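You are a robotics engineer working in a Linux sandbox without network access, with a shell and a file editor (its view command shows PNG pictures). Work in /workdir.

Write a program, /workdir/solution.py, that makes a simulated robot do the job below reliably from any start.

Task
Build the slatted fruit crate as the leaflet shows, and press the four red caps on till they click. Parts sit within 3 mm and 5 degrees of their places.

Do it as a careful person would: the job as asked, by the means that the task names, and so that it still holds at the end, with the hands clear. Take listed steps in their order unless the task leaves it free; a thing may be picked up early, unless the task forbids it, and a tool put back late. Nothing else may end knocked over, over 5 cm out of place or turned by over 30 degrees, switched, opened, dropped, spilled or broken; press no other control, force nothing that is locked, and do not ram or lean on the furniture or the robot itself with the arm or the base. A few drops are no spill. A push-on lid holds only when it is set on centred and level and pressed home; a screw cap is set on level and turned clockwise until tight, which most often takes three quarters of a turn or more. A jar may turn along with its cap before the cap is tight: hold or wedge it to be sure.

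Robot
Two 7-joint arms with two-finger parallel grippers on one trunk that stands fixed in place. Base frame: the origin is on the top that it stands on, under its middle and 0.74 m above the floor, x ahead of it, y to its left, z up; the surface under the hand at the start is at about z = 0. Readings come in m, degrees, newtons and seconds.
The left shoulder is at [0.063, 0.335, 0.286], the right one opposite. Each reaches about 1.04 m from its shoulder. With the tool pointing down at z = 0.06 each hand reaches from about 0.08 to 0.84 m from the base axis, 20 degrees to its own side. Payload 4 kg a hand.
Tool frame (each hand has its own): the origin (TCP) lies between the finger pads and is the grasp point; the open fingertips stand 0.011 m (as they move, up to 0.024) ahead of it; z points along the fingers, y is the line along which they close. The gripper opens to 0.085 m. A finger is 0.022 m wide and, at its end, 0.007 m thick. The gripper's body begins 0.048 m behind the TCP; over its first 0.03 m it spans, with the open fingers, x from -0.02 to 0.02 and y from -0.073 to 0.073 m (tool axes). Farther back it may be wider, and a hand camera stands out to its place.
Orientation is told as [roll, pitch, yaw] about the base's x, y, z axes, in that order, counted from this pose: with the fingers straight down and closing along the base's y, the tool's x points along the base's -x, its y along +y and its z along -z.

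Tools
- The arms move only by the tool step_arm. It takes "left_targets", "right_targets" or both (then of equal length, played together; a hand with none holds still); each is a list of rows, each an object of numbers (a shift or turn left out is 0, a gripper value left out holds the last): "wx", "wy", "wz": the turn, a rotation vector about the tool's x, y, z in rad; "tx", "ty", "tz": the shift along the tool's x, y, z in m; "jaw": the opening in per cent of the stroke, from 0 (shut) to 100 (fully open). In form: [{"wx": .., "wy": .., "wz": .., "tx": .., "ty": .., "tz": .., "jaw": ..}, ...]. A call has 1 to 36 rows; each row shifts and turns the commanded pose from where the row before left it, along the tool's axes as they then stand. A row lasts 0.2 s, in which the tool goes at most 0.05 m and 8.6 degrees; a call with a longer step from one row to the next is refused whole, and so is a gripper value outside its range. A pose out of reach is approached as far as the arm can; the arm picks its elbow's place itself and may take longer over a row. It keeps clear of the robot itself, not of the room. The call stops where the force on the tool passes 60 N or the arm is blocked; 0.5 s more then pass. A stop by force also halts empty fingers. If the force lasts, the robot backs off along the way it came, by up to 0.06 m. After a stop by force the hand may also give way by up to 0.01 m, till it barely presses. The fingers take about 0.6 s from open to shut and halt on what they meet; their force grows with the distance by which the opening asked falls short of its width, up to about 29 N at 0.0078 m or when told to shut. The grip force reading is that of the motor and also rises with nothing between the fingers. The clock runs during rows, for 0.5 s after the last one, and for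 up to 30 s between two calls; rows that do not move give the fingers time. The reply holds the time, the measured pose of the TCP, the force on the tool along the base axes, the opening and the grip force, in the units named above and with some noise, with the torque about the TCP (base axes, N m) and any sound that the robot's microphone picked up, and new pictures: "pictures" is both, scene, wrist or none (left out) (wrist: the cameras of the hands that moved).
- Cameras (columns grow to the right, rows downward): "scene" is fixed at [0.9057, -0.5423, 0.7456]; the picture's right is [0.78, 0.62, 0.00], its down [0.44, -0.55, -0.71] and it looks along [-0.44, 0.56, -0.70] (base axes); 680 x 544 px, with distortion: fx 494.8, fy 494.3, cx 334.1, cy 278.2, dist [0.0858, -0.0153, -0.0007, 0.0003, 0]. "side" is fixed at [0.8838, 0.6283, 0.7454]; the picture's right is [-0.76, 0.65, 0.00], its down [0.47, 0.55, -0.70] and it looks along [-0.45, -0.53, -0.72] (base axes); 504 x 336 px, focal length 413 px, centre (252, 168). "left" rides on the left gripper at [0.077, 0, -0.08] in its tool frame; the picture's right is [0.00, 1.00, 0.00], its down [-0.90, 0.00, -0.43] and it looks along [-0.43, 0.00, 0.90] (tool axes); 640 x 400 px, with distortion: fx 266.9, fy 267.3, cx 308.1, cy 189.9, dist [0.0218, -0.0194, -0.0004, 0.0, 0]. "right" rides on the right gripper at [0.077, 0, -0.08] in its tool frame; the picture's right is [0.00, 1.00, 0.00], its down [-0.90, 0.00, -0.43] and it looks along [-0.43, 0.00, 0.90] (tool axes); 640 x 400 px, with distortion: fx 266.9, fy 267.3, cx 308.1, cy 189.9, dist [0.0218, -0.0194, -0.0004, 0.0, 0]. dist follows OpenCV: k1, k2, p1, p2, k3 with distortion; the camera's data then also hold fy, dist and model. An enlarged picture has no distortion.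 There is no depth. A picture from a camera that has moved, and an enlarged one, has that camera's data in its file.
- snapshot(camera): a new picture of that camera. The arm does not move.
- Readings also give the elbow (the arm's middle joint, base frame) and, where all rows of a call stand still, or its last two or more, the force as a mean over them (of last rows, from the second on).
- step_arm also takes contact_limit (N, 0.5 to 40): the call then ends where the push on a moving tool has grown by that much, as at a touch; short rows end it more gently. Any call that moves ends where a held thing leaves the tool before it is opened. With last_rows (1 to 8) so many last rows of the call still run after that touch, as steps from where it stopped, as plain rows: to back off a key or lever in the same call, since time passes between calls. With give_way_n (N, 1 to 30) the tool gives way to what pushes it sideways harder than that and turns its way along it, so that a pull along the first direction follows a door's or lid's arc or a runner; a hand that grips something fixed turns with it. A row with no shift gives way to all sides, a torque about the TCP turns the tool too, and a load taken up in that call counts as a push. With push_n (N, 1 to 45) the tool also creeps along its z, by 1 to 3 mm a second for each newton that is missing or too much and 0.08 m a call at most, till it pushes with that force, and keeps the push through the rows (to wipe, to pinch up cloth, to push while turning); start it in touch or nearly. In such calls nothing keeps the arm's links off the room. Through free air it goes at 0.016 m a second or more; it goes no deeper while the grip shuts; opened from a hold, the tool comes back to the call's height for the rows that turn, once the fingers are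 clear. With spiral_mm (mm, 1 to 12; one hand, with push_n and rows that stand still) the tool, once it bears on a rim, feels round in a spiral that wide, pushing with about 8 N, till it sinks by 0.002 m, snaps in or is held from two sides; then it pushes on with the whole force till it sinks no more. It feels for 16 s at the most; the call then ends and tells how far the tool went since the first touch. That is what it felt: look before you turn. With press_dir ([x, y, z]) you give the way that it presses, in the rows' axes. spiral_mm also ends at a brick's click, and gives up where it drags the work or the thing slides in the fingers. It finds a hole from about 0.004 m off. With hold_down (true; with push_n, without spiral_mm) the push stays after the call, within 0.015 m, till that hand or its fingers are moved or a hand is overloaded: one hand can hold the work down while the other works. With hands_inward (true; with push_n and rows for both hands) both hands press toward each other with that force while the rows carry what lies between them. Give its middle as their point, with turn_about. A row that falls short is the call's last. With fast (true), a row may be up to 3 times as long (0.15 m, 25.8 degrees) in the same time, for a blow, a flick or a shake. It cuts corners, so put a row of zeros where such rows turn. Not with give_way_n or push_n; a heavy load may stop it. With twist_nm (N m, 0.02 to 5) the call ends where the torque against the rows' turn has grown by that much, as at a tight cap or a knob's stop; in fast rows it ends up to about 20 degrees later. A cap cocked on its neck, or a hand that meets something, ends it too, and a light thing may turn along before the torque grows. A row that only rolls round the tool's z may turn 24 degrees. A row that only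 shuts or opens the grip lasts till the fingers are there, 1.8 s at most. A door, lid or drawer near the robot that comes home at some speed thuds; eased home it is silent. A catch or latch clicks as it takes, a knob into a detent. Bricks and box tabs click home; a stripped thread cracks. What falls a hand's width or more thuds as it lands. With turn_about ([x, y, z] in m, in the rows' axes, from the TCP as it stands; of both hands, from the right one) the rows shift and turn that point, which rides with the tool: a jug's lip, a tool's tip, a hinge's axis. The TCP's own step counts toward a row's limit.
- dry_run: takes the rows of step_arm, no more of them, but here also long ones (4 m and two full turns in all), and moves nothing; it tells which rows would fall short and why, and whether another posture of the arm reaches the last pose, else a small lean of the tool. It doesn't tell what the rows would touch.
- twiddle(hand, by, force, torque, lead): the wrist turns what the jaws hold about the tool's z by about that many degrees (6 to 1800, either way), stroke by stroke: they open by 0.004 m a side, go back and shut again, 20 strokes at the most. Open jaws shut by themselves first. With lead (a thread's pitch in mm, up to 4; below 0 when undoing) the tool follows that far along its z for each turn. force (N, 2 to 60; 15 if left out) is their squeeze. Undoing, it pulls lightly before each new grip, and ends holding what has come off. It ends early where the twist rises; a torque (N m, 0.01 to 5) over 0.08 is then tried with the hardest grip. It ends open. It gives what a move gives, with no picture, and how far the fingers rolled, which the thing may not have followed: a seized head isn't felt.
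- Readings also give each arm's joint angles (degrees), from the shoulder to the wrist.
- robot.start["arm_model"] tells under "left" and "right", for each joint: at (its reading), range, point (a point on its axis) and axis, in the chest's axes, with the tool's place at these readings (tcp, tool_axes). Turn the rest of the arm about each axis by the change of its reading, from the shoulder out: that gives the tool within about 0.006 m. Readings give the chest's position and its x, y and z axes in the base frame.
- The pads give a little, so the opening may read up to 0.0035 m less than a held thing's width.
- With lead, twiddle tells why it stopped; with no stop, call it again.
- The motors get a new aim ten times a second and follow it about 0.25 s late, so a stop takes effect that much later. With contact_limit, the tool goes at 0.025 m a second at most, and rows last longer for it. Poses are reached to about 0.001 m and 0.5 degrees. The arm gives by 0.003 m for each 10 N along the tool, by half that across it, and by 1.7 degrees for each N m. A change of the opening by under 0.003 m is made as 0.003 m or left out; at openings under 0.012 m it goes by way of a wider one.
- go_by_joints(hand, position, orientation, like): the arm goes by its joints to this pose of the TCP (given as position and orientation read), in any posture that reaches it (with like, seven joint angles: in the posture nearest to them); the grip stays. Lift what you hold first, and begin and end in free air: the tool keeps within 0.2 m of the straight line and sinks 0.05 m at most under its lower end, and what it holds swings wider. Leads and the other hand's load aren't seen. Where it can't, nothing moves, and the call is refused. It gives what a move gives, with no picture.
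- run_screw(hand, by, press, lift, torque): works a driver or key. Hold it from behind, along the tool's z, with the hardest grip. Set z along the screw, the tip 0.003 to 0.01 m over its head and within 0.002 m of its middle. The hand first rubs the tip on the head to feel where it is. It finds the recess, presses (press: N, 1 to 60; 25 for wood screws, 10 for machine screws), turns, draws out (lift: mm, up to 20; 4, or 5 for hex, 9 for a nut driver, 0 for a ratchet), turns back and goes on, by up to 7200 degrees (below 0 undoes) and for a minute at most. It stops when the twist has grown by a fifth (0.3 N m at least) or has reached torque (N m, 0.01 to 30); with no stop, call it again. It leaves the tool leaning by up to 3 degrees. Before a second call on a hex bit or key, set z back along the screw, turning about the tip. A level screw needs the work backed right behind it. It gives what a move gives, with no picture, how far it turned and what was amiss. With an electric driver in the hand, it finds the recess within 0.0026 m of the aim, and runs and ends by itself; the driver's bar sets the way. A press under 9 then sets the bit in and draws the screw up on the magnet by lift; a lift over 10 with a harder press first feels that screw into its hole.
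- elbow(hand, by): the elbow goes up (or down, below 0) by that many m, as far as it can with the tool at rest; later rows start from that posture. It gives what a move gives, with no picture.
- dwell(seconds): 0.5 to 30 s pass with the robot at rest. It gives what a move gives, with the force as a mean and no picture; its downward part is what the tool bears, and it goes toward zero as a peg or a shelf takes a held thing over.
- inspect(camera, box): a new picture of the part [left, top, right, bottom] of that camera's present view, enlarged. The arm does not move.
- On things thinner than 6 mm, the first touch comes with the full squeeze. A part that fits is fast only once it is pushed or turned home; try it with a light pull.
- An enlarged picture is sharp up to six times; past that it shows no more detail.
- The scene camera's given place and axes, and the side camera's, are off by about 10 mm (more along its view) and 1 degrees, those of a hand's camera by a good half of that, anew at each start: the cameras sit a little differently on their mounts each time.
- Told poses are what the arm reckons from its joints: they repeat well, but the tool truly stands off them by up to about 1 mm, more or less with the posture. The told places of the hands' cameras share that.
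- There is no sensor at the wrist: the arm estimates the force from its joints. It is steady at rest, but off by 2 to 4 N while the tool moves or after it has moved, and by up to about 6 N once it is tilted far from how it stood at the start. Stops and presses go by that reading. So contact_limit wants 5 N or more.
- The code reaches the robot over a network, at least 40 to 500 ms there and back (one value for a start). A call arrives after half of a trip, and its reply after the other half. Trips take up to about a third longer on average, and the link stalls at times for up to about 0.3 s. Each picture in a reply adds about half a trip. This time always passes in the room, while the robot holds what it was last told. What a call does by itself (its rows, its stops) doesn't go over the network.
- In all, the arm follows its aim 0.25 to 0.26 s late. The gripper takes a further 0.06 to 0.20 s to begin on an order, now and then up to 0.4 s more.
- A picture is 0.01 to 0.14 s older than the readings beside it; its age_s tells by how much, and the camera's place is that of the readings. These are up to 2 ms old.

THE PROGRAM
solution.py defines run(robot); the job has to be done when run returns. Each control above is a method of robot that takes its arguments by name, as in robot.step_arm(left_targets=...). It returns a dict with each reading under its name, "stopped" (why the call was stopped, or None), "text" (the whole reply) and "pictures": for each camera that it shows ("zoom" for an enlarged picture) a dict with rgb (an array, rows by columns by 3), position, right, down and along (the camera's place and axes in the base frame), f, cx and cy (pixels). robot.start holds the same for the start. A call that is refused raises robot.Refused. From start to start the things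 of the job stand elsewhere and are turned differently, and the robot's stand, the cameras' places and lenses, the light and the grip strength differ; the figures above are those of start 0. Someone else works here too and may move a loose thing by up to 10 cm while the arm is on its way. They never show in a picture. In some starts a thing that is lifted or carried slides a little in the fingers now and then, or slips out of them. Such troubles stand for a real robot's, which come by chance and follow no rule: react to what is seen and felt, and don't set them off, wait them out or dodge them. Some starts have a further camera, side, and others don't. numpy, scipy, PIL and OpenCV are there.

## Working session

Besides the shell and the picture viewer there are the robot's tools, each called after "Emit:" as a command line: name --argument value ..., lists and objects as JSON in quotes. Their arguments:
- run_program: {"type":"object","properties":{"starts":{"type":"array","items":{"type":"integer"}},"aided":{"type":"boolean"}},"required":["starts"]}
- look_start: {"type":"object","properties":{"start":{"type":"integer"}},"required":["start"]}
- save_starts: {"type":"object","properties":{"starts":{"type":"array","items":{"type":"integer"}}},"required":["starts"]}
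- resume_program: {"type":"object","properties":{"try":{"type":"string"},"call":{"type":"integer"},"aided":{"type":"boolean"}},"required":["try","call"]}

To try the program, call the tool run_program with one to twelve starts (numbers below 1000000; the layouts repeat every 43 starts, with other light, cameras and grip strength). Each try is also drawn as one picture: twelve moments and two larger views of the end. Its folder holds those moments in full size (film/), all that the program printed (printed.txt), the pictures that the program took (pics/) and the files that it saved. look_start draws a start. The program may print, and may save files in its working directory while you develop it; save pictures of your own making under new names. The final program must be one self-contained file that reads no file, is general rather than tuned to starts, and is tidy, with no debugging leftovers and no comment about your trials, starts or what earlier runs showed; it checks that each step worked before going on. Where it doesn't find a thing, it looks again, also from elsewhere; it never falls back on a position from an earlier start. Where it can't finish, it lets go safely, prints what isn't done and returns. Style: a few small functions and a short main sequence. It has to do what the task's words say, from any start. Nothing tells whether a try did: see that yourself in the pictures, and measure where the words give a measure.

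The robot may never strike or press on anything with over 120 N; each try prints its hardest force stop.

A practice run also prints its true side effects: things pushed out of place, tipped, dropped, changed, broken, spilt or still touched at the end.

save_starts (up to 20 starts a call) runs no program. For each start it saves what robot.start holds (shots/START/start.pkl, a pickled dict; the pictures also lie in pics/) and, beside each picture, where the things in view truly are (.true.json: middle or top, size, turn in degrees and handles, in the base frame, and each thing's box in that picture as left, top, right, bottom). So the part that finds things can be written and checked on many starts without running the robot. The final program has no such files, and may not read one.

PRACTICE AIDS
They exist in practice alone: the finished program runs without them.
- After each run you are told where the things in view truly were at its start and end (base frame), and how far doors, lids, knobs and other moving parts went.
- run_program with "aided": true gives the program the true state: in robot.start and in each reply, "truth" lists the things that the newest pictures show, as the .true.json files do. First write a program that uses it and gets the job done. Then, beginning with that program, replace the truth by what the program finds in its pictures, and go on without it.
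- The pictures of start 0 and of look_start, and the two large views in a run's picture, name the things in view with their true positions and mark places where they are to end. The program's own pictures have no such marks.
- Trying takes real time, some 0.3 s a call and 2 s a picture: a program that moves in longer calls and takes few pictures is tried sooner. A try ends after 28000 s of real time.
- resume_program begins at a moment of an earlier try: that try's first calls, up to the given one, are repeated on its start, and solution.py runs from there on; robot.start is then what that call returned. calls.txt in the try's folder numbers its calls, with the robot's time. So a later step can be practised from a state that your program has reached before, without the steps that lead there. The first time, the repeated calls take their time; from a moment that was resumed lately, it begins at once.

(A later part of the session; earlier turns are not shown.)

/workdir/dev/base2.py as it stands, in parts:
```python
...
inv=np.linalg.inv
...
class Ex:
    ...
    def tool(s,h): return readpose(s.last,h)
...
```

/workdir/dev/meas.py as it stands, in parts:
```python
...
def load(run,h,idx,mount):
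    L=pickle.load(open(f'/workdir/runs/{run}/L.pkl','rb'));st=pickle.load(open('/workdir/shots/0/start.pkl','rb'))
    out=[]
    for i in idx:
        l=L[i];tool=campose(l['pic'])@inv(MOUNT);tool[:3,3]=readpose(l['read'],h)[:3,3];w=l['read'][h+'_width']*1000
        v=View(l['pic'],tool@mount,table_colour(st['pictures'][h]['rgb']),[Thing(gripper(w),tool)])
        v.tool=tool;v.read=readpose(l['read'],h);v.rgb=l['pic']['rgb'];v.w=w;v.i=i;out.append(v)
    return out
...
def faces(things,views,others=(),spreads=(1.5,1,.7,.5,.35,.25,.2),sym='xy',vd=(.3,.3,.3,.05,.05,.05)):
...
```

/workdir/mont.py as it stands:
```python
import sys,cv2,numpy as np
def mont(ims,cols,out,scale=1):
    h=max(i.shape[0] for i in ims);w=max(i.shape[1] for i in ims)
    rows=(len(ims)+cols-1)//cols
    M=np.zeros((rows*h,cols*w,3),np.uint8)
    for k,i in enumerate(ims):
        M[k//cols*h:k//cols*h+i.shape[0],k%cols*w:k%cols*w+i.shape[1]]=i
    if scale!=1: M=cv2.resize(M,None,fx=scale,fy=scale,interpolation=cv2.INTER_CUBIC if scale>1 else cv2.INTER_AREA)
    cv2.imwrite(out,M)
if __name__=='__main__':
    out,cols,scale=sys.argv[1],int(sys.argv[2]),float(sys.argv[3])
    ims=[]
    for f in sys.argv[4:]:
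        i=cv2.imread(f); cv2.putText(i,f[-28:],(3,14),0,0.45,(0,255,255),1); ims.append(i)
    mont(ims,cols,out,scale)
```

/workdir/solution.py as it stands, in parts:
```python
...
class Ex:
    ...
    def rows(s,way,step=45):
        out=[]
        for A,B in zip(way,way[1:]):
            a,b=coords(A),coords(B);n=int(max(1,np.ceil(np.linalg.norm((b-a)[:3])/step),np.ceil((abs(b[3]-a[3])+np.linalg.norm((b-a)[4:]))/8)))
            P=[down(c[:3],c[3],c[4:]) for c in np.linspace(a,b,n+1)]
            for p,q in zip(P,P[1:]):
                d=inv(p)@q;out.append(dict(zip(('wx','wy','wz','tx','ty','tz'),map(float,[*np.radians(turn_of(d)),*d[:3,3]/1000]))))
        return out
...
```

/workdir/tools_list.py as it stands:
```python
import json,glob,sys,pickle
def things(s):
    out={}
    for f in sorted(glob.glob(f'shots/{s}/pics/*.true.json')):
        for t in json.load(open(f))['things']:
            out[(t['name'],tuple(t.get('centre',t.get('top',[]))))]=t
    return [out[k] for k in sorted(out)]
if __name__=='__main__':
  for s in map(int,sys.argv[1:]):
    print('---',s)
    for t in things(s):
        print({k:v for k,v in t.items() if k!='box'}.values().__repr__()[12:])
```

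View /workdir/v/a.png

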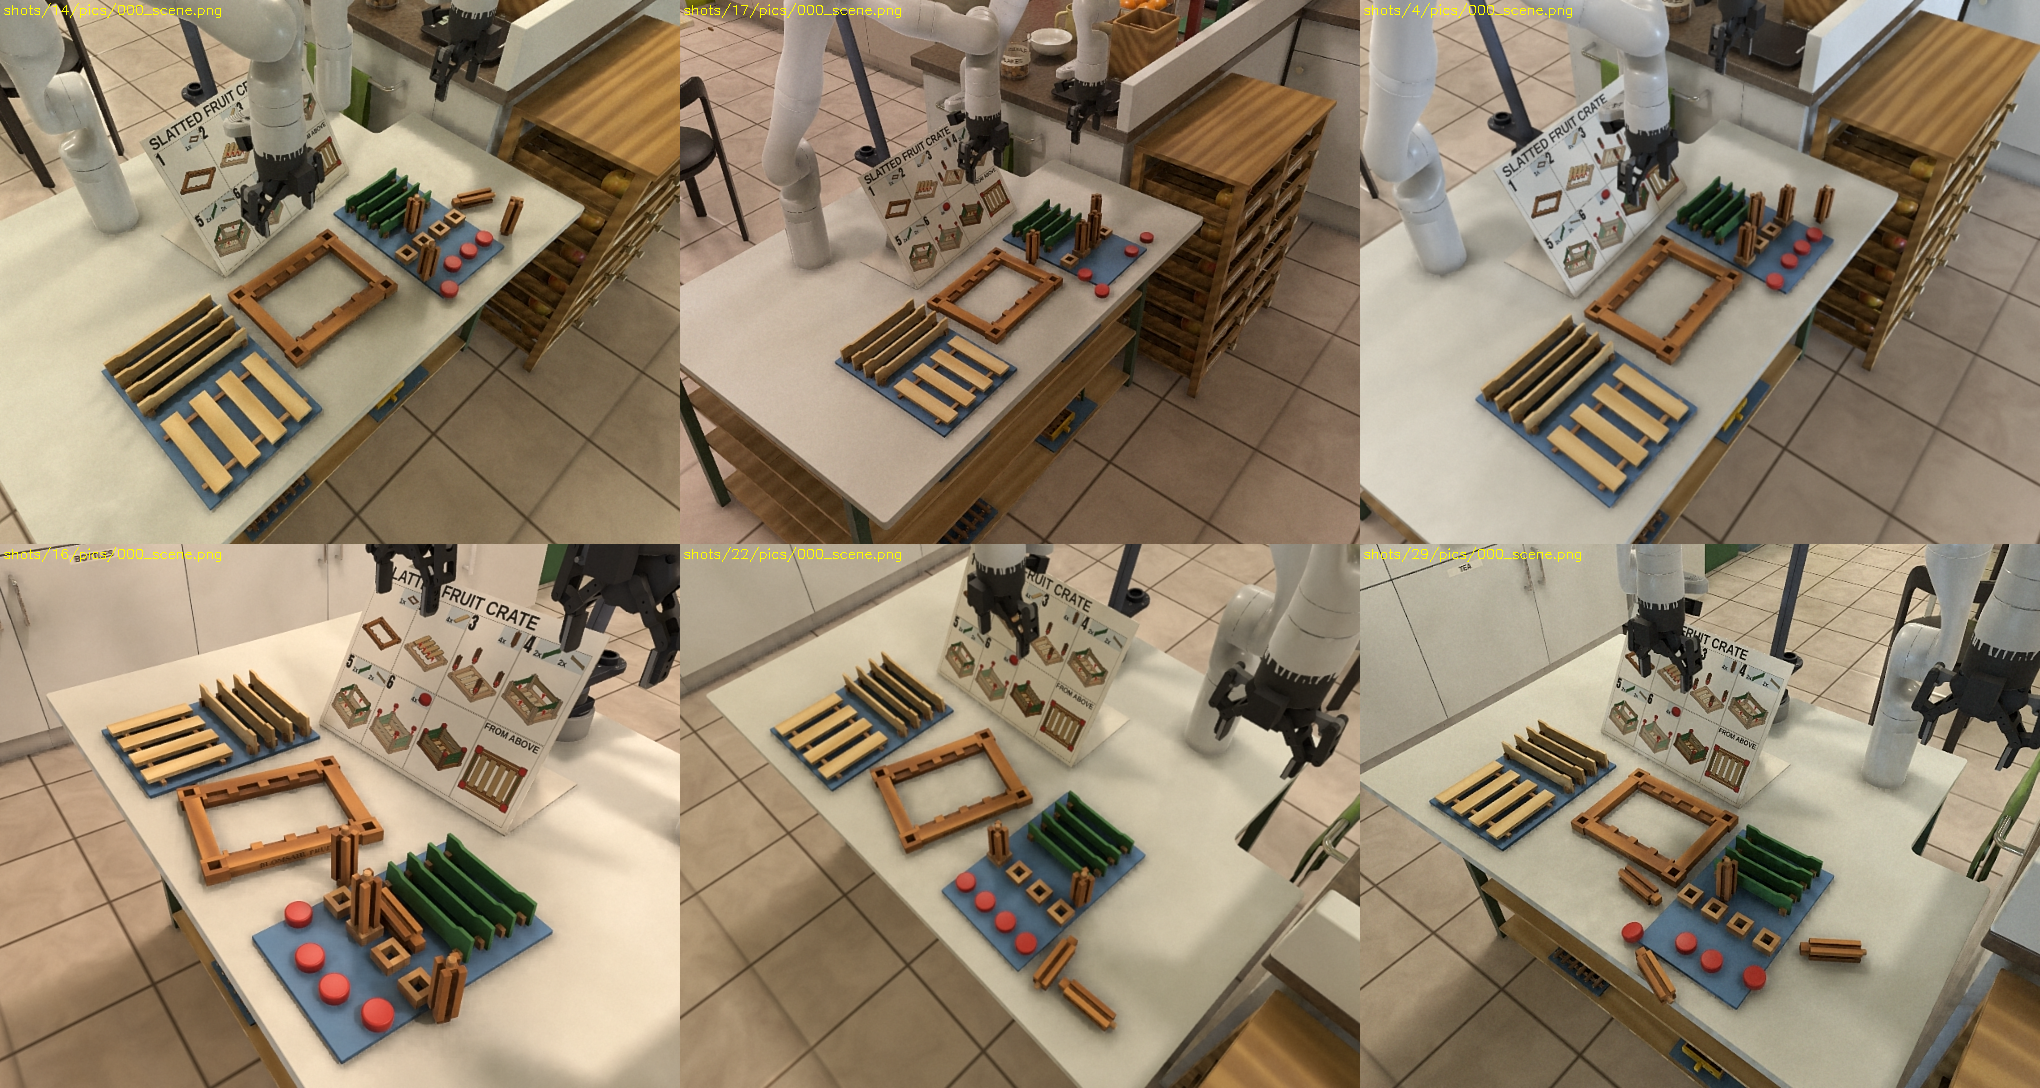

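```bash
cd /workdir && mkdir -p old && cp src/*.py old/ && cat > src/10_geometry.py <<'E'
"""Builds the slatted fruit crate. Lengths are in mm, angles in degrees, poses are 4 x 4 matrices.

Every part is a model made of boxes and discs. The models are found by their colour and measured by
their edges; a part in the hand is lined up with its seat in pictures that show both.
"""
from collections import namedtuple
from itertools import combinations, product

import cv2
import numpy as np
from numpy.linalg import inv, norm
from scipy import ndimage
from scipy.spatial.transform import Rotation


class Setback(Exception):
    """A step did not work out."""


# ---------------------------------------------------------------- poses

def pose(at=(0, 0, 0), turn=(0, 0, 0)):
    result = np.eye(4)
    result[:3, :3] = Rotation.from_rotvec(np.array(turn, float), degrees=True).as_matrix()
    result[:3, 3] = at
    return result


def turned(x=0, y=0, z=0):
    return pose(turn=(x, y, z))


def raised(place, by):
    return pose((0, 0, by)) @ place


def twist(place):
    """The shift and the rotation vector of a pose."""
    return np.r_[place[:3, 3], Rotation.from_matrix(place[:3, :3]).as_rotvec(degrees=True)]


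def apply(place, points):
    return np.asarray(points) @ place[:3, :3].T + place[:3, 3]


def unit(vectors):
    return vectors / np.maximum(norm(vectors, axis=-1, keepdims=True), 1e-9)


def dot(a, b):
    return (a * b).sum(-1)


def angle(a, b):
    return np.degrees(np.arctan2(norm(np.cross(a, b)), np.dot(a, b)))


def grid(*axes):
    return np.stack(np.meshgrid(*axes, indexing="ij"), -1).reshape(-1, len(axes))


UP = np.array([0, 0, 1.0])


def hanging(at, yaw=0, lean=(0, 0)):
    """A tool pose with the fingers down, the camera toward yaw, and then leant about base x and y."""
    return pose(at, (*lean, 0)) @ turned(z=yaw) @ turned(x=180)


def stance(tool):
    """The place, yaw and lean of a tool pose."""
    lean = unit(np.cross(UP, -tool[:3, 2])) * angle(UP, -tool[:3, 2])
    x, y, _ = apply(pose(turn=-lean), tool[:3, 0])
    return tool[:3, 3], (np.degrees(np.arctan2(y, x)) + 165) % 360 - 165, lean[:2]


E
cat > src/20_shapes.py <<'E'
# ---------------------------------------------------------------- models

def box(x, y, z):
    """A box from its three spans; a single number is a span about zero."""
    return np.array([s if isinstance(s, tuple) else (-s / 2, s / 2) for s in (x, y, z)], float).T


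def mirrored(axes, *boxes):
    signs = product(*[(1, -1) if axis in axes else (1,) for axis in "xyz"])
    return list(np.unique([np.sort(b * s, axis=0) + 0.0 for s in signs for b in boxes], axis=0))


def socket(x, y, outer, inner, z):
    o, i = outer / 2, inner / 2
    return [b + (x, y, 0) for b in mirrored("xy", box((i, o), outer, z), box(inner, (i, o), z))]


def gap(boxes, points):
    """How far each point is from the nearest of the boxes; below zero within one."""
    least = np.full(points.shape[:-1], np.inf)
    for low, high in boxes:
        least = np.minimum(least, np.maximum(low - points, points - high).max(-1))
    return least


def box_edges(boxes, step):
    """Points on the outer edges of a union of boxes, each with the normals of its two faces."""
    edges = []
    for b, (i, j), (si, sj) in product(boxes, combinations(range(3), 2), product((0, 1), repeat=2)):
        k = 3 - i - j
        count = max(2, round((b[1, k] - b[0, k]) / step))
        points = np.zeros((count, 3))
        points[:, i], points[:, j] = b[si, i], b[sj, j]
        points[:, k] = np.linspace(*b[:, k], 2 * count + 1)[1::2]
        m, n = np.eye(3)[i] * (2 * si - 1), np.eye(3)[j] * (2 * sj - 1)
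        outer = np.all([gap(boxes, points + 0.1 * d) > 0 for d in (m + n, m - n, n - m)], 0)
        edges += [(p, m, n) for p in points[outer]]
    return edges


def disc_edges(radius, low, high):
    edges = []
    for around in range(0, 360, 8):
        before, out, after = (turned(z=around + d)[:3, 0] for d in (-4, 0, 4))
        edges += [(out * radius + UP * high, out, UP), (out * radius + UP * low, out, -UP)]
        edges += [(out * radius + UP * z, before, after) for z in np.arange(low + 2, high - 2, 2)]
    return edges


class Shape:
    """Boxes and a disc. The turns in alike leave it as it is; edges within the vague boxes are not used."""

    def __init__(self, name, colour, boxes=(), disc=None, step=3, bevel=0.5, alike=((0, 0, 0),), vague=()):
        self.name, self.colour, self.bevel = name, colour, bevel
        self.alike = [turned(*t) for t in alike]
        edges = box_edges(boxes, step)
        if disc:
            edges += disc_edges(*disc)
            boxes = [*boxes, *(box(*2 * disc[0] * turned(z=a)[:2, 0], disc[1:]) for a in (15, 35, 55, 75))]
        self.boxes, edges = np.array(boxes), np.array(edges)
        self.edges = edges[gap(vague, edges[:, 0]) > 0]
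        self.points = self.edges[:, 0]
        self.bounds = np.array([self.points.min(0), self.points.max(0)])
        self.corners = grid(*self.bounds.T)


class Thing:
    def __init__(self, shape, place):
        self.shape, self.pose = shape, place

    @property
    def at(self):
        return self.pose[:3, 3]

    @property
    def corners(self):
        return apply(self.pose, self.shape.corners)

    @property
    def points(self):
        return apply(self.pose, self.shape.points)

    def gap(self, points):
        return gap(self.shape.boxes, apply(inv(self.pose), points))

    def hides(self, eye, points, slack=0):
        """Which of the points this thing covers, from more than the slack before them, as seen from the eye."""
        eye, points = apply(inv(self.pose), eye), apply(inv(self.pose), points)
        pace, far = 1 / unit(points - eye + 1e-9), norm(points - eye, axis=1) - slack

        def crosses(boxes, rays):
            a, b = ((boxes[:, k, :, None] - eye[:, None]) * pace[rays].T for k in (0, 1))
            enter, leave = np.minimum(a, b).max(1), np.maximum(a, b).min(1)
            return ((enter < leave) & (enter < far[rays]) & (enter > 0)).any(0)

        hidden = crosses(self.shape.bounds[None], slice(None))
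        if hidden.any():
            hidden[hidden] = crosses(self.shape.boxes, hidden)
        return hidden


E
cat > src/25_models.py <<'E'
def side_slat(name, colour, length):
    end, ramp = box((length / 2 - 22, length / 2), 6, 40), box((length / 2 - 31, length / 2 - 21), 8, 42)
    return Shape(name, colour, mirrored("x", box(length - 44, 6, 30), end), alike=HALF_TURNS, vague=mirrored("x", ramp))


def tray(name, width, slat_length, fittings):
    jaws = [box(7, 12, (8, 21)) + (x + side, slat_length / 2 - 11, 0) for x in RACK for side in (-7, 7)]
    board = Shape(name, "blue", [box(320, width, (0, 8))], step=6)
    return board, Shape(name + " fittings", "brown", mirrored("y", *jaws, *fittings), step=4)


def fingertip(width):
    """How far the fingertips stand ahead of the TCP at this opening."""
    return np.sqrt(57.5 ** 2 - (width / 2 - 5.7) ** 2) - 33


@cache
def gripper(width):
    y, t = width / 2, fingertip(width)
    finger = [box(23, (y, y + 7.5), (t - 38, t)), box(16, (y + 7, y + 11), (t - 45, t - 8)),
              box(16, (y + 7, y + 15), (t - 45, t - 20)), box(40, (y + 1, y + 15), (t - 70, t - 37)),
              box(28, (y, y + 33), (t - 70, t - 41))]
    body = [box(40, 2 * y + 76, (-90, -52)), box(80, 120, (-105, -78)), box(96, 96, (-340, -100)),
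            box((-66, 0), 70, (-130, -83)), box((0, 82), 104, (-170, -130)), box((66, 104), 44, (-125, -74))]
    return Shape("hand", "black", mirrored("y", *finger, *body), step=8)


HALF_TURNS = [(0, 0, 0), (180, 0, 0), (0, 180, 0), (0, 0, 180)]
RACK = (-140, -105, -70, -35)
FRAME = Shape("frame", "brown", step=4, boxes=mirrored(
    "xy", *socket(115, 87, 34, 16.6, (0, 20)), box((106, 124), (78, 96), (0, 4)), box((102, 128), 140, (0, 20)),
    box(196, (75.7, 100), (0, 20)), box(196, (62, 76), (0, 12)),
    *(box(x, (62, 76), (12, 20)) for x in (16.6, (41.7, 58.3), (91.7, 98)))))
FLOOR_SLAT = Shape("floor slat", "pale", [box(150, 32, 8)], alike=HALF_TURNS)
LONG_SLAT = side_slat("long slat", "pale", 214)
END_SLAT = side_slat("green slat", "green", 158)
POST = Shape("post", "brown", disc=(5, 43, 52), step=2.5, alike=[(0, 0, a) for a in range(0, 360, 90)], boxes=mirrored(
    "xy", box((3.7, 13), (3.7, 13), (-38, 43)), box(14.4, 14.4, (-38, 43)), box(15.6, 15.6, (-52, -38))))
CAP = Shape("cap", "red", disc=(18, -7, 7), bevel=1.5, alike=[(0, 0, a) for a in range(0, 360, 15)])
WOOD_TRAY = tray("wood tray", 228, 214, [box(8, 210, (8, 16)) + (x, 0, 0) for x in (25.5, 130.5)])
POST_TRAY = tray("post tray", 200, 158, [b for y in (26, 78) for b in socket(40, y, 34, 17, (8, 24))])


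E
sed -i 's/^from itertools/from functools import cache\nfrom itertools/' src/10_geometry.py
python3 - <<'E'
import cv2,glob
from mont import mont
fs=sorted(glob.glob('runs/003_start1/pics/*.png')); print(len(fs),[f[-14:] for f in fs])
E
```

```text
14 ['s/000_left.png', '/000_right.png', '/000_scene.png', 's/000_side.png', 's/001_zoom.png', 's/003_zoom.png', 's/004_zoom.png', 's/005_zoom.png', 's/006_zoom.png', '/007_right.png', 's/009_zoom.png', 's/010_left.png', 's/011_zoom.png', 's/012_left.png']
```

```bash
cd /workdir && wc -l src/*.py && head -18 src/10_geometry.py && tail -22 src/25_models.py && ls old
```

```text
   77 src/10_geometry.py
  101 src/20_shapes.py
   43 src/25_models.py
  146 src/30_vision.py
  367 total
"""Builds the slatted fruit crate. Lengths are in mm, angles in degrees, poses are 4 x 4 matrices.

Every part is a model made of boxes and discs. The models are found by their colour and measured by
their edges; a part in the hand is lined up with its seat in pictures that show both.
"""
from collections import namedtuple
from functools import cache
from itertools import combinations, product

import cv2
import numpy as np
from numpy.linalg import inv, norm
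from scipy import ndimage
from scipy.spatial.transform import Rotation


class Setback(Exception):
    """A step did not work out."""
              box(28, (y, y + 33), (t - 70, t - 41))]
    body = [box(40, 2 * y + 76, (-90, -52)), box(80, 120, (-105, -78)), box(96, 96, (-340, -100)),
            box((-66, 0), 70, (-130, -83)), box((0, 82), 104, (-170, -130)), box((66, 104), 44, (-125, -74))]
    return Shape("hand", "black", mirrored("y", *finger, *body), step=8)


HALF_TURNS = [(0, 0, 0), (180, 0, 0), (0, 180, 0), (0, 0, 180)]
RACK = (-140, -105, -70, -35)
FRAME = Shape("frame", "brown", step=4, boxes=mirrored(
    "xy", *socket(115, 87, 34, 16.6, (0, 20)), box((106, 124), (78, 96), (0, 4)), box((102, 128), 140, (0, 20)),
    box(196, (75.7, 100), (0, 20)), box(196, (62, 76), (0, 12)),
    *(box(x, (62, 76), (12, 20)) for x in (16.6, (41.7, 58.3), (91.7, 98)))))
FLOOR_SLAT = Shape("floor slat", "pale", [box(150, 32, 8)], alike=HALF_TURNS)
LONG_SLAT = side_slat("long slat", "pale", 214)
END_SLAT = side_slat("green slat", "green", 158)
POST = Shape("post", "brown", disc=(5, 43, 52), step=2.5, alike=[(0, 0, a) for a in range(0, 360, 90)], boxes=mirrored(
    "xy", box((3.7, 13), (3.7, 13), (-38, 43)), box(14.4, 14.4, (-38, 43)), box(15.6, 15.6, (-52, -38))))
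CAP = Shape("cap", "red", disc=(18, -7, 7), bevel=1.5, alike=[(0, 0, a) for a in range(0, 360, 15)])
WOOD_TRAY = tray("wood tray", 228, 214, [box(8, 210, (8, 16)) + (x, 0, 0) for x in (25.5, 130.5)])
POST_TRAY = tray("post tray", 200, 158, [b for y in (26, 78) for b in socket(40, y, 34, 17, (8, 24))])


10_geometry.py
20_shapes.py
25_models.py
30_vision.py
```

```bash
cd /workdir && cat > src/30_vision.py <<'E'
# ---------------------------------------------------------------- measuring in pictures

# Colours as log(red / green) and log(green / blue) against the table top, lit and shaded.
HUES = {"table": [(0, 0), (0.14, 0.06), (-0.03, 0.1)], "blue": [(-0.28, -0.3), (-0.4, -0.15)],
        "green": [(-0.5, 0.43)], "pale": [(0.13, 0.28), (0.2, 0.45), (0.25, 0.65)],
        "brown": [(0.36, 0.42), (0.45, 0.65), (0.55, 0.95)], "red": [(1.0, 0.1)]}
LABEL = {name: k for k, name in enumerate([*HUES, "black"])}


class View:
    """An undistorted picture, its camera's pose, a colour label per pixel and the hands in it."""

    def __init__(self, picture, place, white=1, hands=()):
        self.pose, self.hands = place, hands
        self.f, self.centre = picture["f"], np.array([picture["cx"], picture["cy"]]) - 0.3
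        self.image = ((picture["rgb"] + 4.0) / white).astype(np.float32)
        self.size = np.array(self.image.shape[1::-1])
        smooth = cv2.GaussianBlur(self.image, (0, 0), 0.9)
        red, green, blue = np.log(smooth).transpose(2, 0, 1)
        off = [np.min([(red - green - a) ** 2 + 0.5 * (green - blue - b) ** 2 for a, b in hues], 0)
               for hues in HUES.values()]
        self.labels = np.argmin(off, 0).astype(np.uint8)
        self.labels[(smooth.max(2) < 0.4) & (self.labels == LABEL["table"])] = LABEL["black"]
        self.labels[[0, -1]] = self.labels[:, [0, -1]] = LABEL["black"]

    @property
    def eye(self):
        return self.pose[:3, 3]

    def project(self, points):
        local = apply(inv(self.pose), points)
        return self.f * local[..., :2] / np.maximum(local[..., 2:], 1) + self.centre

    def shows(self, points, others=()):
        pixels = self.project(points)
        seen = ((pixels > 3) & (pixels < self.size - 4)).all(-1)
        for thing in (*self.hands, *others):
            if seen.any():
                seen[seen] = ~thing.hides(self.eye, points[seen], slack=0 if thing in self.hands else 3)
        return seen

    def index(self, pixels):
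        u, v = np.moveaxis(np.clip(np.rint(pixels), 0, self.size - 1).astype(int), -1, 0)
        return v, u

    def table_colour(self):
        points = grid(*WORK_SPACE[:2], [0])
        pixels = self.image[self.index(self.project(points[self.shows(points)]))]
        plain = (pixels.min(1) > 0.62 * pixels.max(1)) & (pixels.sum(1) > np.median(pixels.sum(1)))
        return np.median(pixels[plain], 0)


def visible_edges(view, thing, others):
    """The thing's edge points that the view shows: place, way across the edge, and whether on the outline."""
    shape, turn = thing.shape, thing.pose[:3, :3]
    points, m, n = thing.points, shape.edges[:, 1] @ turn.T, shape.edges[:, 2] @ turn.T
    ray, outside = unit(view.eye - points), points + 0.25 * (m + n)
    facing = (dot(m, ray) > 0.03).astype(int) + (dot(n, ray) > 0.03)
    keep = (facing == 1) | ((facing == 2) & (dot(m, n) < 0.5))
    keep[keep] = view.shows(outside[keep], [other for other in others if other is not thing])
    keep[keep] = ~thing.hides(view.eye, outside[keep])
    points, m, n, ray, outline = points[keep], m[keep], n[keep], ray[keep], facing[keep] == 1
    across = unit(np.cross(np.cross(m, n), ray))
    across *= np.where(dot(across, m + n) < 0, -1, 1)[:, None]
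    core = points - shape.bevel * (m + n) / (1 + dot(m, n))[:, None]
    return core + shape.bevel * np.where(outline[:, None], across, unit(m + n)), across, outline


class Scan:
    """The colour steps that a view shows within some reach (mm) across a thing's edges."""

    def __init__(self, view, thing, others, reach):
        self.view, self.thing = view, thing
        self.points, self.across, self.outline = visible_edges(view, thing, others)
        self.offsets = self.strength = np.zeros((0, 1))
        pixels = view.project(self.points)
        normal = unit((self.across @ view.pose[:3, :3])[:, :2])
        self.scale = dot(view.project(self.points + 0.1 * self.across) - pixels, normal) * 10
        if len(pixels):
            self.find_steps(pixels, normal, int(min(reach * np.median(self.scale), 90)) + 6)

    def find_steps(self, pixels, normal, half):
        line = pixels[:, None] + np.arange(-half, half + 1)[:, None] * normal[:, None]
        along = normal[:, None, ::-1] * (1, -1) * np.clip(0.3 * self.scale, 0.6, 3)[:, None, None]
        profile = np.mean([cv2.remap(self.view.image, (line + k * along).astype(np.float32), None, cv2.INTER_LINEAR,
                                     borderMode=cv2.BORDER_REPLICATE) for k in range(-2, 3)], 0)
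        slope = norm(ndimage.gaussian_filter1d(profile, 1.2, 1, order=1), axis=2)
        before, here, after = slope[:, 2:-4], slope[:, 3:-3], slope[:, 4:-2]
        contrast = (here / (norm(profile[:, 3:-3], axis=2) + 0.15)) ** 2
        own = (self.view.labels[self.view.index(line)] == LABEL[self.thing.shape.colour]).astype(float)
        inner, outer = own[:, :-6], own[:, 6:]
        fitting = np.where(self.outline[:, None], inner * (1 - 0.6 * outer), 0.4 * np.maximum(inner, outer))
        strength = ((here > before) & (here >= after)) * contrast / (contrast + 0.02 ** 2) * (0.04 + fitting)
        between = np.clip(0.5 * (before - after) / np.minimum(before - 2 * here + after, -1e-9), -1, 1)
        offsets = (np.arange(3 - half, half - 2) + between) / self.scale[:, None]
        best = np.argsort(-strength, axis=1)[:, :5]
        self.offsets, self.strength = (np.take_along_axis(a, best, 1) for a in (offsets, strength))

    def levers(self, about):
        """How far each edge point moves across its edge for a shift and turn in the given axes."""
        across = self.across @ about[:3, :3]
        return np.c_[across, np.radians(np.cross(apply(inv(about), self.points), across))]

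    def match(self, moved, spread):
        """For each edge point, the offset of the likeliest step, its weight and its spread."""
        spread = np.hypot(spread, 0.7 / self.scale)
        weights = self.strength * np.exp(-0.5 * ((self.offsets - moved[:, None]) / spread[:, None]) ** 2)
        best = np.arange(len(weights)), weights.argmax(1)
        return self.offsets[best], weights[best], spread


class Freedom:
    """Things or views whose poses may be off by one shift and turn, in the given axes or each in its own."""

    def __init__(self, members, shift, turn, axes=None):
        self.members, self.axes = members, axes
        self.doubt = np.r_[np.ones(3) * shift, np.ones(3) * turn]

    def about(self, member):
        return member.pose if self.axes is None else self.axes

    def levers(self, scan):
        if scan.view in self.members:
            return -scan.levers(self.about(scan.view))
        return scan.levers(self.about(scan.thing)) * (scan.thing in self.members)

    def move(self, change):
        for member in self.members:
            member.pose = self.about(member) @ pose(change[:3], change[3:]) @ inv(self.about(member)) @ member.pose


def solve(scans, freedoms, off, spreads):
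    """The changes of the freedoms, already off their expected values, that lay the edges on the steps."""
    levers = [np.hstack([freedom.levers(scan) for freedom in freedoms]) for scan in scans]
    prior = 10 / np.concatenate([freedom.doubt for freedom in freedoms]) ** 2
    change = np.zeros(len(prior))
    for spread in spreads:
        normal, pull = np.diag(prior), -prior * off
        for scan, lever in zip(scans, levers):
            offset, weight, width = scan.match(lever @ change, spread)
            weighted = lever.T * weight / np.minimum(width, 1) ** 2
            normal, pull = normal + weighted @ lever, pull + weighted @ offset
        change = np.linalg.solve(normal, pull)
    return change


def adjust(things, views, freedoms, others=(), reach=4):
    """Moves the freedoms till the things' edges, which may be off by the reach, agree with the views."""
    rounds, off = 2 + (reach > 2) + (reach > 5), np.zeros(6 * len(freedoms))
    covers = {*things, *others}
    for spreads in np.geomspace(reach / 2, 0.15, 4 * rounds).reshape(rounds, 4):
        scans = [Scan(view, thing, covers, 2 * spreads[0]) for view in views for thing in things]
        change = solve([scan for scan in scans if len(scan.points)], freedoms, off, spreads)
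        off += change
        for freedom, own in zip(freedoms, change.reshape(-1, 6)):
            freedom.move(own)


def agreement(thing, views, others=(), spread=0.5):
    """The share of the thing's visible outline that the views show where it is expected."""
    found = []
    for view in views:
        scan = Scan(view, thing, others, 2 * spread)
        found += list(scan.match(np.zeros(len(scan.points)), spread)[1][scan.outline] > 0.12)
    return sum(found) / (len(found) + 2)


def fit(thing, views, others=(), reach=4):
    adjust([thing], views, [Freedom([thing], reach, 3 * reach)], others, reach)
    return agreement(thing, views, others)


E
cat > src/40_search.py <<'E'
# ---------------------------------------------------------------- finding things

CELL = 3
WORK_SPACE = np.arange(270, 830, CELL), np.arange(-660, 660, CELL), np.arange(1, 150, CELL)


class Hull:
    """For each colour, the cells over the table that the views do not see through."""

    def __init__(self, views):
        self.cells = grid(*WORK_SPACE).astype(np.float32)
        votes = np.zeros((len(self.cells), len(LABEL)), np.uint8)
        for view in views:
            votes[np.arange(len(votes)), view.labels[view.index(view.project(self.cells))]] += 1
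            keep = votes[:, LABEL["table"]] < 3
            self.cells, votes = self.cells[keep], votes[keep]
        self.votes = votes

    def field(self, colour, known=()):
        ground = [LABEL[name] for name in ("table", "blue") if name != colour]
        fill = self.votes[:, LABEL[colour]] / (self.votes[:, :-1].sum(1) + 1) * 0.5 ** self.votes[:, ground].sum(1)
        cells, fill = self.cells[fill > 0.05], fill[fill > 0.05]
        for thing in known:
            near = np.flatnonzero(gap([thing.shape.bounds], apply(inv(thing.pose), cells)) < 2)
            fill[near[thing.gap(cells[near]) < 2]] = 0
        return cells, fill


def search(shape, cells, fill, flat=False):
    """The pose in which the shape lies most fully within the cells, by many random climbs."""
    random, count = np.random.default_rng(len(cells)), 20000
    low, field = np.array([axis[0] for axis in WORK_SPACE]), np.zeros([len(a) for a in WORK_SPACE], np.float32)
    field[tuple(np.rint((cells - low) / CELL).astype(int).T)] = fill
    probes = random.permutation(shape.points - 2 * unit(shape.edges[:, 1] + shape.edges[:, 2]))[:80]
    arms = np.sqrt(dot(probes, probes)[:, None] - probes ** 2).max(0)
    free = np.array([(1, 1, not flat), (not flat, not flat, 1)])

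    def scores(at, turns):
        points = at[:, None] + probes @ turns.transpose(0, 2, 1)
        return ndimage.map_coordinates(field, np.moveaxis((points - low) / CELL, -1, 0), order=1).mean(1)

    tilts = np.where(random.random((count, 1)) < 0.6, 90 * random.integers(4, size=(count, 2)), random.uniform(0, 360, (count, 2)))
    turns = Rotation.from_euler("xyz", np.c_[tilts, random.uniform(0, 360, count)] * free[1], degrees=True).as_matrix()
    weights = fill ** 3 * (cells[:, 2] < (shape.bounds[1, 2] if flat else np.inf)) + 1e-12
    at = (random.choice(cells, count, p=weights / weights.sum()) - dot(turns, random.choice(probes, (count, 1)))) * free[0]
    score = scores(at, turns)
    for count, step in ((1500, 8), (300, 4), (60, 2), (10, 1)):
        at, turns, score = (a[np.argsort(-score)[:count]] for a in (at, turns, score))
        for _ in range(30):
            shift, turn = random.normal(0, step, (2, count, 3)) * random.integers(2, size=(2, count, 3)) * free[:, None]
            tried = at + dot(turns, shift[:, None]), turns @ Rotation.from_rotvec(turn / arms).as_matrix()
            new = scores(*tried)
            better = new > score
            at[better], turns[better], score[better] = tried[0][better], tried[1][better], new[better]
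    return pose(at[score.argmax()], Rotation.from_matrix(turns[score.argmax()]).as_rotvec(degrees=True)), score.max()


E
cat > dev/lib.py <<'E'
import pickle,sys,time,glob,json,os
for f in sorted(glob.glob('/workdir/src/*.py')): exec(compile(open(f).read(),f,'exec'))
sys.path.insert(0,'/workdir')
from mont import mont
from tools_list import things as true_things
np.set_printoptions(precision=2,suppress=True,linewidth=200)
def campose(pic):
    T=np.eye(4);T[:3,:3]=Rotation.from_matrix(np.array([pic['right'],pic['down'],pic['along']]).T).as_matrix();T[:3,3]=1000*np.array(pic['position']);return T
def overlay(v,things,s=1,others=()):
    im=cv2.resize(np.clip(v.image[...,::-1]*190,0,255).astype(np.uint8),None,fx=s,fy=s,interpolation=cv2.INTER_CUBIC)
    for t in things:
        sc=Scan(v,t,[*things,*others],1)
        if not len(sc.points): continue
        ok=sc.match(np.zeros(len(sc.points)),.5)[1]>.12
        for p,o in zip(v.project(sc.points),ok): cv2.circle(im,tuple(np.rint(((p+.5)*s-.5)*16).astype(int)),12,(0,255,0) if o else (255,0,255),-1,cv2.LINE_AA,4)
    return im
PAL=np.array([(220,220,220),(200,120,40),(40,160,40),(130,220,240),(30,90,170),(40,40,230),(0,0,0)],np.uint8)
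def labels(v): return PAL[v.labels]
E
cat > dev/t1.py <<'E'
exec(open('/workdir/dev/lib.py').read())
for s in range(30):
    st=pickle.load(open(f'/workdir/shots/{s}/start.pkl','rb')); p=st['pictures']['scene']
    t=time.time(); w=View(p,campose(p)).table_colour(); v=View(p,campose(p),w)
    h=Hull([v]); t1=time.time(); P,sc=search(FRAME,*h.field('brown'),flat=True)
    f=list([t for t in true_things(s) if 'frame' in t['name']][0].values())
    print(s,w,(P[:2,3]-1000*np.array(f[1][:2])),round((twist(P)[5]-f[3]+90)%180-90,1),round(sc,2),round(t1-t,1),round(time.time()-t1,1),[View(st['pictures'][k],campose(st['pictures'][k])).table_colour() for k in('left','right')])
E
python3 dev/t1.py
```

```text
0 [185. 170. 148.] [-10.36   1.86] 0.9 0.43 0.7 0.7 [array([152., 130., 108.], dtype=float32), array([175., 151., 127.], dtype=float32)]
1 [202. 192. 164.] [-11.59  28.86] 2.0 0.45 0.5 0.6 [array([184., 171., 147.], dtype=float32), array([189., 180., 157.], dtype=float32)]
2 [180. 168. 144.] [-29.04   7.74] -0.1 0.44 0.5 0.6 [array([181., 167., 144.], dtype=float32), array([197., 182., 155.], dtype=float32)]
3 [168. 155. 134.] [  7.86 -22.85] -0.1 0.44 0.4 0.7 [array([162., 148., 132.], dtype=float32), array([183., 154., 127.], dtype=float32)]
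4 [173. 167. 153.] [-31.04 -18.4 ] 0.3 0.4 0.5 0.7 [array([160., 148., 138.], dtype=float32), array([166., 157., 143.], dtype=float32)]
5 [178. 175. 158.] [-12.18  -2.76] -3.4 0.43 0.4 0.6 [array([158., 150., 133.], dtype=float32), array([177., 168., 145.], dtype=float32)]
6 [183. 181. 164.] [15.22 10.75] -3.8 0.43 0.6 0.8 [array([200., 185., 163.], dtype=float32), array([180., 173., 151.], dtype=float32)]
7 [200. 189. 165.] [12.67 29.37] 0.7 0.44 0.4 0.9 [array([194., 169., 142.], dtype=float32), array([181., 169., 148.], dtype=float32)]
8 [181. 161. 137.] [-10.27   3.01] 0.1 0.44 0.6 0.6 [array([215., 201., 175.], dtype=float32), array([178., 173., 153.], dtype=float32)]
9 [193. 177. 151.] [ 19.45 -19.69] 3.8 0.39 0.4 0.7 [array([198., 182., 154.], dtype=float32), array([191., 181., 156.], dtype=float32)]
10 [186. 170. 148.] [ 4.11 -7.25] 0.7 0.43 0.5 0.7 [array([159., 147., 128.], dtype=float32), array([170., 160., 141.], dtype=float32)]
11 [196. 180. 153.] [4.42 9.39] 0.0 0.42 0.4 0.6 [array([208., 186., 155.], dtype=float32), array([227., 207., 175.], dtype=float32)]
12 [164. 154. 135.] [17.55 17.17] 1.1 0.43 0.5 0.6 [array([187., 178., 157.], dtype=float32), array([175., 174., 158.], dtype=float32)]
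13 [157. 150. 131.] [-14.1   -3.85] -0.4 0.44 0.4 0.6 [array([157., 143., 122.], dtype=float32), array([177., 167., 147.], dtype=float32)]
14 [185. 175. 149.] [ -5.08 -14.59] -0.9 0.39 0.5 0.7 [array([169., 150., 122.], dtype=float32), array([149., 136., 110.], dtype=float32)]
15 [182. 170. 152.] [-5.04 12.07] -1.0 0.45 0.4 0.6 [array([171., 158., 139.], dtype=float32), array([166., 155., 138.], dtype=float32)]
16 [229. 207. 178.] [-23.32 -28.29] 0.3 0.44 0.5 0.6 [array([188., 174., 151.], dtype=float32), array([160., 150., 129.], dtype=float32)]
17 [164. 147. 129.] [-33.62   5.41] 2.0 0.42 0.4 0.7 [array([168., 156., 138.], dtype=float32), array([179., 158., 139.], dtype=float32)]
18 [199. 203. 187.] [31.05  0.04] 3.5 0.39 0.5 0.6 [array([220., 214., 190.], dtype=float32), array([186., 177., 154.], dtype=float32)]
19 [182. 189. 178.] [  5.67 -12.96] -0.5 0.41 0.4 0.6 [array([185., 176., 160.], dtype=float32), array([157., 160., 150.], dtype=float32)]
20 [195. 180. 157.] [6.01 1.46] 1.0 0.43 0.5 0.6 [array([190., 172., 143.], dtype=float32), array([164., 153., 135.], dtype=float32)]
21 [164. 165. 151.] [-2.15 -4.98] -1.5 0.46 0.4 0.6 [array([182., 170., 151.], dtype=float32), array([190., 174., 154.], dtype=float32)]
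22 [200. 188. 160.] [-23.47 -11.31] 0.7 0.41 0.5 0.6 [array([198., 179., 148.], dtype=float32), array([193., 177., 147.], dtype=float32)]
23 [187. 180. 154.] [-9.81 16.85] 0.6 0.43 0.4 0.6 [array([152., 139., 119.], dtype=float32), array([207., 194., 170.], dtype=float32)]
24 [183. 171. 145.] [ 26.12 -17.77] -4.2 0.4 0.5 0.7 [array([178., 157., 132.], dtype=float32), array([185., 163., 133.], dtype=float32)]
25 [183. 172. 150.] [-26.53  -0.51] 3.0 0.41 0.4 0.6 [array([207., 180., 159.], dtype=float32), array([190., 182., 162.], dtype=float32)]
26 [195. 186. 170.] [  6.3  -17.13] 0.8 0.42 0.5 0.7 [array([153., 147., 137.], dtype=float32), array([158., 153., 140.], dtype=float32)]
27 [177. 168. 146.] [-8.73  8.85] 1.2 0.44 0.4 0.6 [array([188., 167., 140.], dtype=float32), array([166., 160., 139.], dtype=float32)]
28 [187. 173. 152.] [ 30.94 -29.42] 4.5 0.4 0.6 0.6 [array([189., 176., 154.], dtype=float32), array([196., 179., 153.], dtype=float32)]
29 [193. 186. 162.] [-2.6  9.2] -2.1 0.41 0.4 0.5 [array([178., 160., 131.], dtype=float32), array([187., 174., 150.], dtype=float32)]
```

```bash
cd /workdir && cat > src/50_robot.py <<'E'
# ---------------------------------------------------------------- the robot

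MOUNT = pose((77, 0, -80), (0, -25.47, 0)) @ turned(z=90)
WRIST, UPPER_ARM, FOREARM = 309.5, 421, 314
REACH = UPPER_ARM + FOREARM - 15
CLEAR = 135  # Nothing on the table but the leaflet is as high as this.


def rows_between(a, b, step):
    """The rows that take the tool from one pose to another, and one more in which it comes to rest."""
    start, end = stance(a), stance(b)
    shift, yaw, lean = (norm(e - s) for s, e in zip(start, end))
    shares = np.linspace(0, 1, 2 + int(max(shift / step, (yaw + lean) / 8)))
    way = [hanging(*(s + share * (e - s) for s, e in zip(start, end))) for share in shares]
    steps = [twist(inv(p) @ q) * np.repeat((0.001, np.pi / 180), 3) for p, q in zip(way, way[1:])]
    return [dict(zip(("tx", "ty", "tz", "wx", "wy", "wz"), s.tolist())) for s in steps] + [{}]


def camera_pose(picture):
    axes = Rotation.from_matrix(np.c_[picture["right"], picture["down"], picture["along"]])
    return pose(1000 * np.array(picture["position"]), axes.as_rotvec(degrees=True))


class Camera:
    """A camera, fixed or riding on a hand, that truly sits off its told pose by some error."""

    def __init__(self, robot, name, hands, carrier=None):
        self.robot, self.name, self.hands, self.carrier = robot, name, hands, carrier
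        self.whole = View(robot.start["pictures"][name], camera_pose(robot.start["pictures"][name]))
        self.white, self.error = self.whole.table_colour(), pose()
        self.told = self.whole.pose

    def look(self, points=None):
        """A new view, enlarged round the points if there are any."""
        if self.carrier:
            self.told = self.carrier.pose @ MOUNT
        self.whole.pose = self.told @ self.error
        low, high = np.zeros(2), self.whole.size
        if points is not None:
            pixels = np.clip(self.whole.project(points), low, high)
            half = np.clip((np.ptp(pixels, axis=0) / high).max() + 0.05, 1 / 6, 1) * high / 2
            middle = np.clip((pixels.min(0) + pixels.max(0)) / 2, half, high - half)
            low, high = middle - half, middle + half
        picture = self.robot.inspect(camera=self.name, box=np.r_[low, high].astype(int).tolist())["pictures"]["zoom"]
        bodies = [Thing(gripper(round(hand.width), hand is not self.carrier), hand.pose) for hand in self.hands]
        return View(picture, self.whole.pose, self.white, bodies)


class Hand:
    def __init__(self, robot, name, side):
        self.robot, self.name, self.side, self.load = robot, name, side, None
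        self.shoulder = 1000 * np.add(robot.start["chest position"], robot.start["arm_model"][name]["point"][1])
        self.read(robot.start)

    def read(self, reply):
        turn = Rotation.from_euler("xyz", reply[f"{self.name}_orientation"], degrees=True)
        now = pose(1000 * np.array(reply[f"{self.name}_position"]), turn.as_rotvec(degrees=True)) @ turned(y=180)
        if self.load:
            self.load.pose = now @ inv(self.pose) @ self.load.pose
        self.pose, self.width = now, 1000 * reply[f"{self.name}_width"]
        self.force, self.stopped, self.text = np.array(reply[f"{self.name}_ft_force"]), reply["stopped"], reply["text"]

    def play(self, rows, **options):
        for first in range(0, len(rows), 36):
            self.read(self.robot.step_arm(**{f"{self.name}_targets": rows[first:first + 36]}, **options))
            if self.stopped:
                break

    def jaw(self, width):
        self.play([{"jaw": width / 0.85}, {}, {}])

    def move(self, *way, step=40, **options):
        """Goes through the poses and tells whether it got to the last."""
        self.play([row for a, b in zip((self.pose, *way), way) for row in rows_between(a, b, step)] + [{}], **options)
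        return not self.stopped and abs(twist(inv(way[-1]) @ self.pose)).max() < 3

    def travel(self, tool):
        """Goes up, across and down to a pose, so that the hand and its load pass over everything."""
        points = gripper(round(self.width)).points
        if self.load:
            points = np.r_[points, apply(inv(self.pose), self.load.corners)]
        ends = self.pose, tool
        height = max(CLEAR + end[2, 3] - apply(end, points)[:, 2].min() for end in ends)
        if not self.move(*(raised(end, max(height - end[2, 3], 0)) for end in ends), tool):
            raise Setback(f"the {self.name} arm did not get through: {self.stopped or 'out of reach'}")

    def within_reach(self, tool):
        out = apply(tool, (0, 0, -WRIST)) - self.shoulder
        return pose(unit(out * (1, 1, 0)) * min(REACH - 25 - norm(out), 0) * 1.1) @ tool


E
python3 - <<'E'
import re
s=open('/workdir/src/25_models.py').read()
s=s.replace('''def gripper(width):
    y, t = width / 2, fingertip(width)''','''def gripper(width, with_body=True):
    y, t = width / 2, fingertip(width)''').replace('mirrored("y", *finger, *body), step=8)','mirrored("y", *finger, *body * with_body), step=8)')
open('/workdir/src/25_models.py','w').write(s)
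E
cat > dev/gather.py <<'E'
import pickle
def run(robot):
    hands=[Hand(robot,'left',1),Hand(robot,'right',-1)]
    for h in hands: h.camera=Camera(robot,h.name,hands,h)
    scene=Camera(robot,'scene',hands); L=[]
    orig=robot.inspect
    class R:
        start=robot.start
        def inspect(s,**kw):
            r=orig(**kw); L.append(dict(tag=tag[0],cam=kw['camera'],box=kw['box'],pic=r['pictures']['zoom'],truth=r.get('truth'),hands=[(h.pose,h.width) for h in hands])); return r
    tag=['scene']
    for c in (scene,*[h.camera for h in hands]): c.robot=R()
    v=scene.look(); frame=Thing(FRAME,search(FRAME,*Hull([v]).field('brown'),flat=True)[0]); c=frame.at
    def park(h): h.travel(hanging((370,c[1]+520*h.side,300),0))
    def around(h,spot,z,t,lean=0):
        tag[0]=t
        order=(((-80,70),90),((70,0),0),((-80,-70),-90))
        if stance(h.pose)[1]<0: order=order[::-1]
        for off,yaw in order:
            try: h.travel(h.within_reach(hanging((*(spot[:2]+off),z),yaw,(-lean*np.sign(yaw),0))))
            except Setback as e: print(t,yaw,e)
            h.camera.look()
    park(hands[0])
    for h in hands[::-1]:
        around(h,c,210,'A'); around(h,c,160,'B',18)
        around(h,np.array([520,c[1]+285*h.side]),220,'C')
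        if h.side>0: around(h,np.array([600,c[1]+390]),220,'D')
        park(h)
    tag[0]='scene'; scene.look(); scene.look(grid(*(c+[(-190,-190,0),(190,190,50)]).T))
    print(hands[0].text)
    r=orig(camera='left',box=[100,50,200,350])['pictures']['zoom']; print(r['rgb'].shape,r['f'])
    r=orig(camera='scene',box=[100,50,200,150])['pictures']['zoom']; print(r['rgb'].shape,r['f'])
    pickle.dump(L,open('L.pkl','wb'))
E
cat src/*.py dev/gather.py > solution.py
```

```text
(no output)
```

Emit:
run_program --starts '[14]' --aided true

```text
start 14: the program crashed; ended at 6 s after 2 calls; force stops 0; side effects: none; picture: runs/009_start14/film.png
truly, at the start (base frame, m): crate bottom frame middle [0.511, -0.158, 0.01], turned 89.0 degrees; floor slat middle [0.62, -0.508, 0.02], turned 90.0 degrees; corner post middle [0.638, 0.031, 0.06], turned 75.0 degrees; long side slat middle [0.507, -0.427, 0.028], turned 90.0 degrees; green end slat middle [0.501, 0.125, 0.028], turned 89.0 degrees; floor slat middle [0.62, -0.454, 0.02], turned 90.0 degrees; corner post middle [0.567, 0.286, 0.013], turned -27.0 degrees; long side slat middle [0.472, -0.427, 0.028], turned 90.0 degrees; green end slat middle [0.466, 0.125, 0.028], turned 89.0 degrees; floor slat middle [0.62, -0.4, 0.02], turned 90.0 degrees; corner post middle [0.673, 0.259, 0.052], turned 30.0 degrees; long side slat middle [0.437, -0.427, 0.028], turned 90.0 degrees; green end slat middle [0.431, 0.126, 0.028], turned 89.0 degrees; floor slat middle [0.619, -0.346, 0.02], turned 90.0 degrees; corner post middle [0.533, 0.109, 0.06], turned -5.0 degrees; long side slat middle [0.402, -0.427, 0.028], turned 90.0 degrees
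truly, at the end (base frame, m): crate bottom frame middle [0.511, -0.158, 0.01], turned 89.0 degrees; floor slat middle [0.62, -0.508, 0.02], turned 90.0 degrees; corner post middle [0.638, 0.031, 0.06], turned 75.0 degrees; long side slat middle [0.507, -0.427, 0.028], turned 90.0 degrees; green end slat middle [0.501, 0.125, 0.028], turned 89.0 degrees; floor slat middle [0.62, -0.454, 0.02], turned 90.0 degrees; corner post middle [0.567, 0.286, 0.013], turned -27.0 degrees; long side slat middle [0.472, -0.427, 0.028], turned 90.0 degrees; green end slat middle [0.466, 0.125, 0.028], turned 89.0 degrees; floor slat middle [0.62, -0.4, 0.02], turned 90.0 degrees; corner post middle [0.673, 0.259, 0.052], turned 30.0 degrees; long side slat middle [0.437, -0.427, 0.028], turned 90.0 degrees; green end slat middle [0.431, 0.126, 0.028], turned 89.0 degrees; floor slat middle [0.619, -0.346, 0.02], turned 90.0 degrees; corner post middle [0.533, 0.109, 0.06], turned -5.0 degrees; long side slat middle [0.402, -0.427, 0.028], turned 90.0 degrees
Traceback (most recent call last):
  File "solution.py", line 564, in run
    park(hands[0])
    ~~~~^^^^^^^^^^
  File "solution.py", line 555, in park
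    def park(h): h.travel(hanging((370,c[1]+520*h.side,300),0))
                 ~~~~~~~~^^^^^^^^^^^^^^^^^^^^^^^^^^^^^^^^^^^^^^
  File "solution.py", line 535, in travel
    raise Setback(f"the {self.name} arm did not get through: {self.stopped or 'out of reach'}")
<run_path>.Setback: the left arm did not get through: out of reach
```

```bash
cd /workdir && python3 - <<'E'
import pickle
for s in (0,4,14,16,17,22):
    m=pickle.load(open(f'shots/{s}/start.pkl','rb'))['arm_model']
    print(s,[(m[h]['at'][6],m[h]['axis'][6][2]) for h in m if h in('left','right')])
s=open('src/50_robot.py').read()
if 'def unwind' not in s:
    s=s.replace('''    def jaw(self, width):''','''    def unwind(self):
        """Rolls the wrist from where it starts to the middle of its range."""
        arm = self.robot.start["arm_model"][self.name]
        self.play([{"wz": -np.radians(arm["at"][6]) * np.dot(arm["axis"][6], self.pose[:3, 2]) / 12}] * 12)

    def jaw(self, width):''')
    open('src/50_robot.py','w').write(s)
s=open('dev/gather.py').read()
if 'unwind' not in s:
    open('dev/gather.py','w').write(s.replace("    park(hands[0])\n","    for h in hands: h.unwind()\n    park(hands[0])\n"))
E
cat src/*.py dev/gather.py > solution.py
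```

```text
0 [(-145.61, -1.0), (133.64, 1.0)]
4 [(128.78, -1.0), (138.68, 1.0)]
14 [(148.0, -1.0), (142.58, 1.0)]
16 [(133.04, -1.0), (134.54, 1.0)]
17 [(152.63, -1.0), (138.57, 1.0)]
22 [(-145.73, -1.0), (129.95, 1.0)]
```

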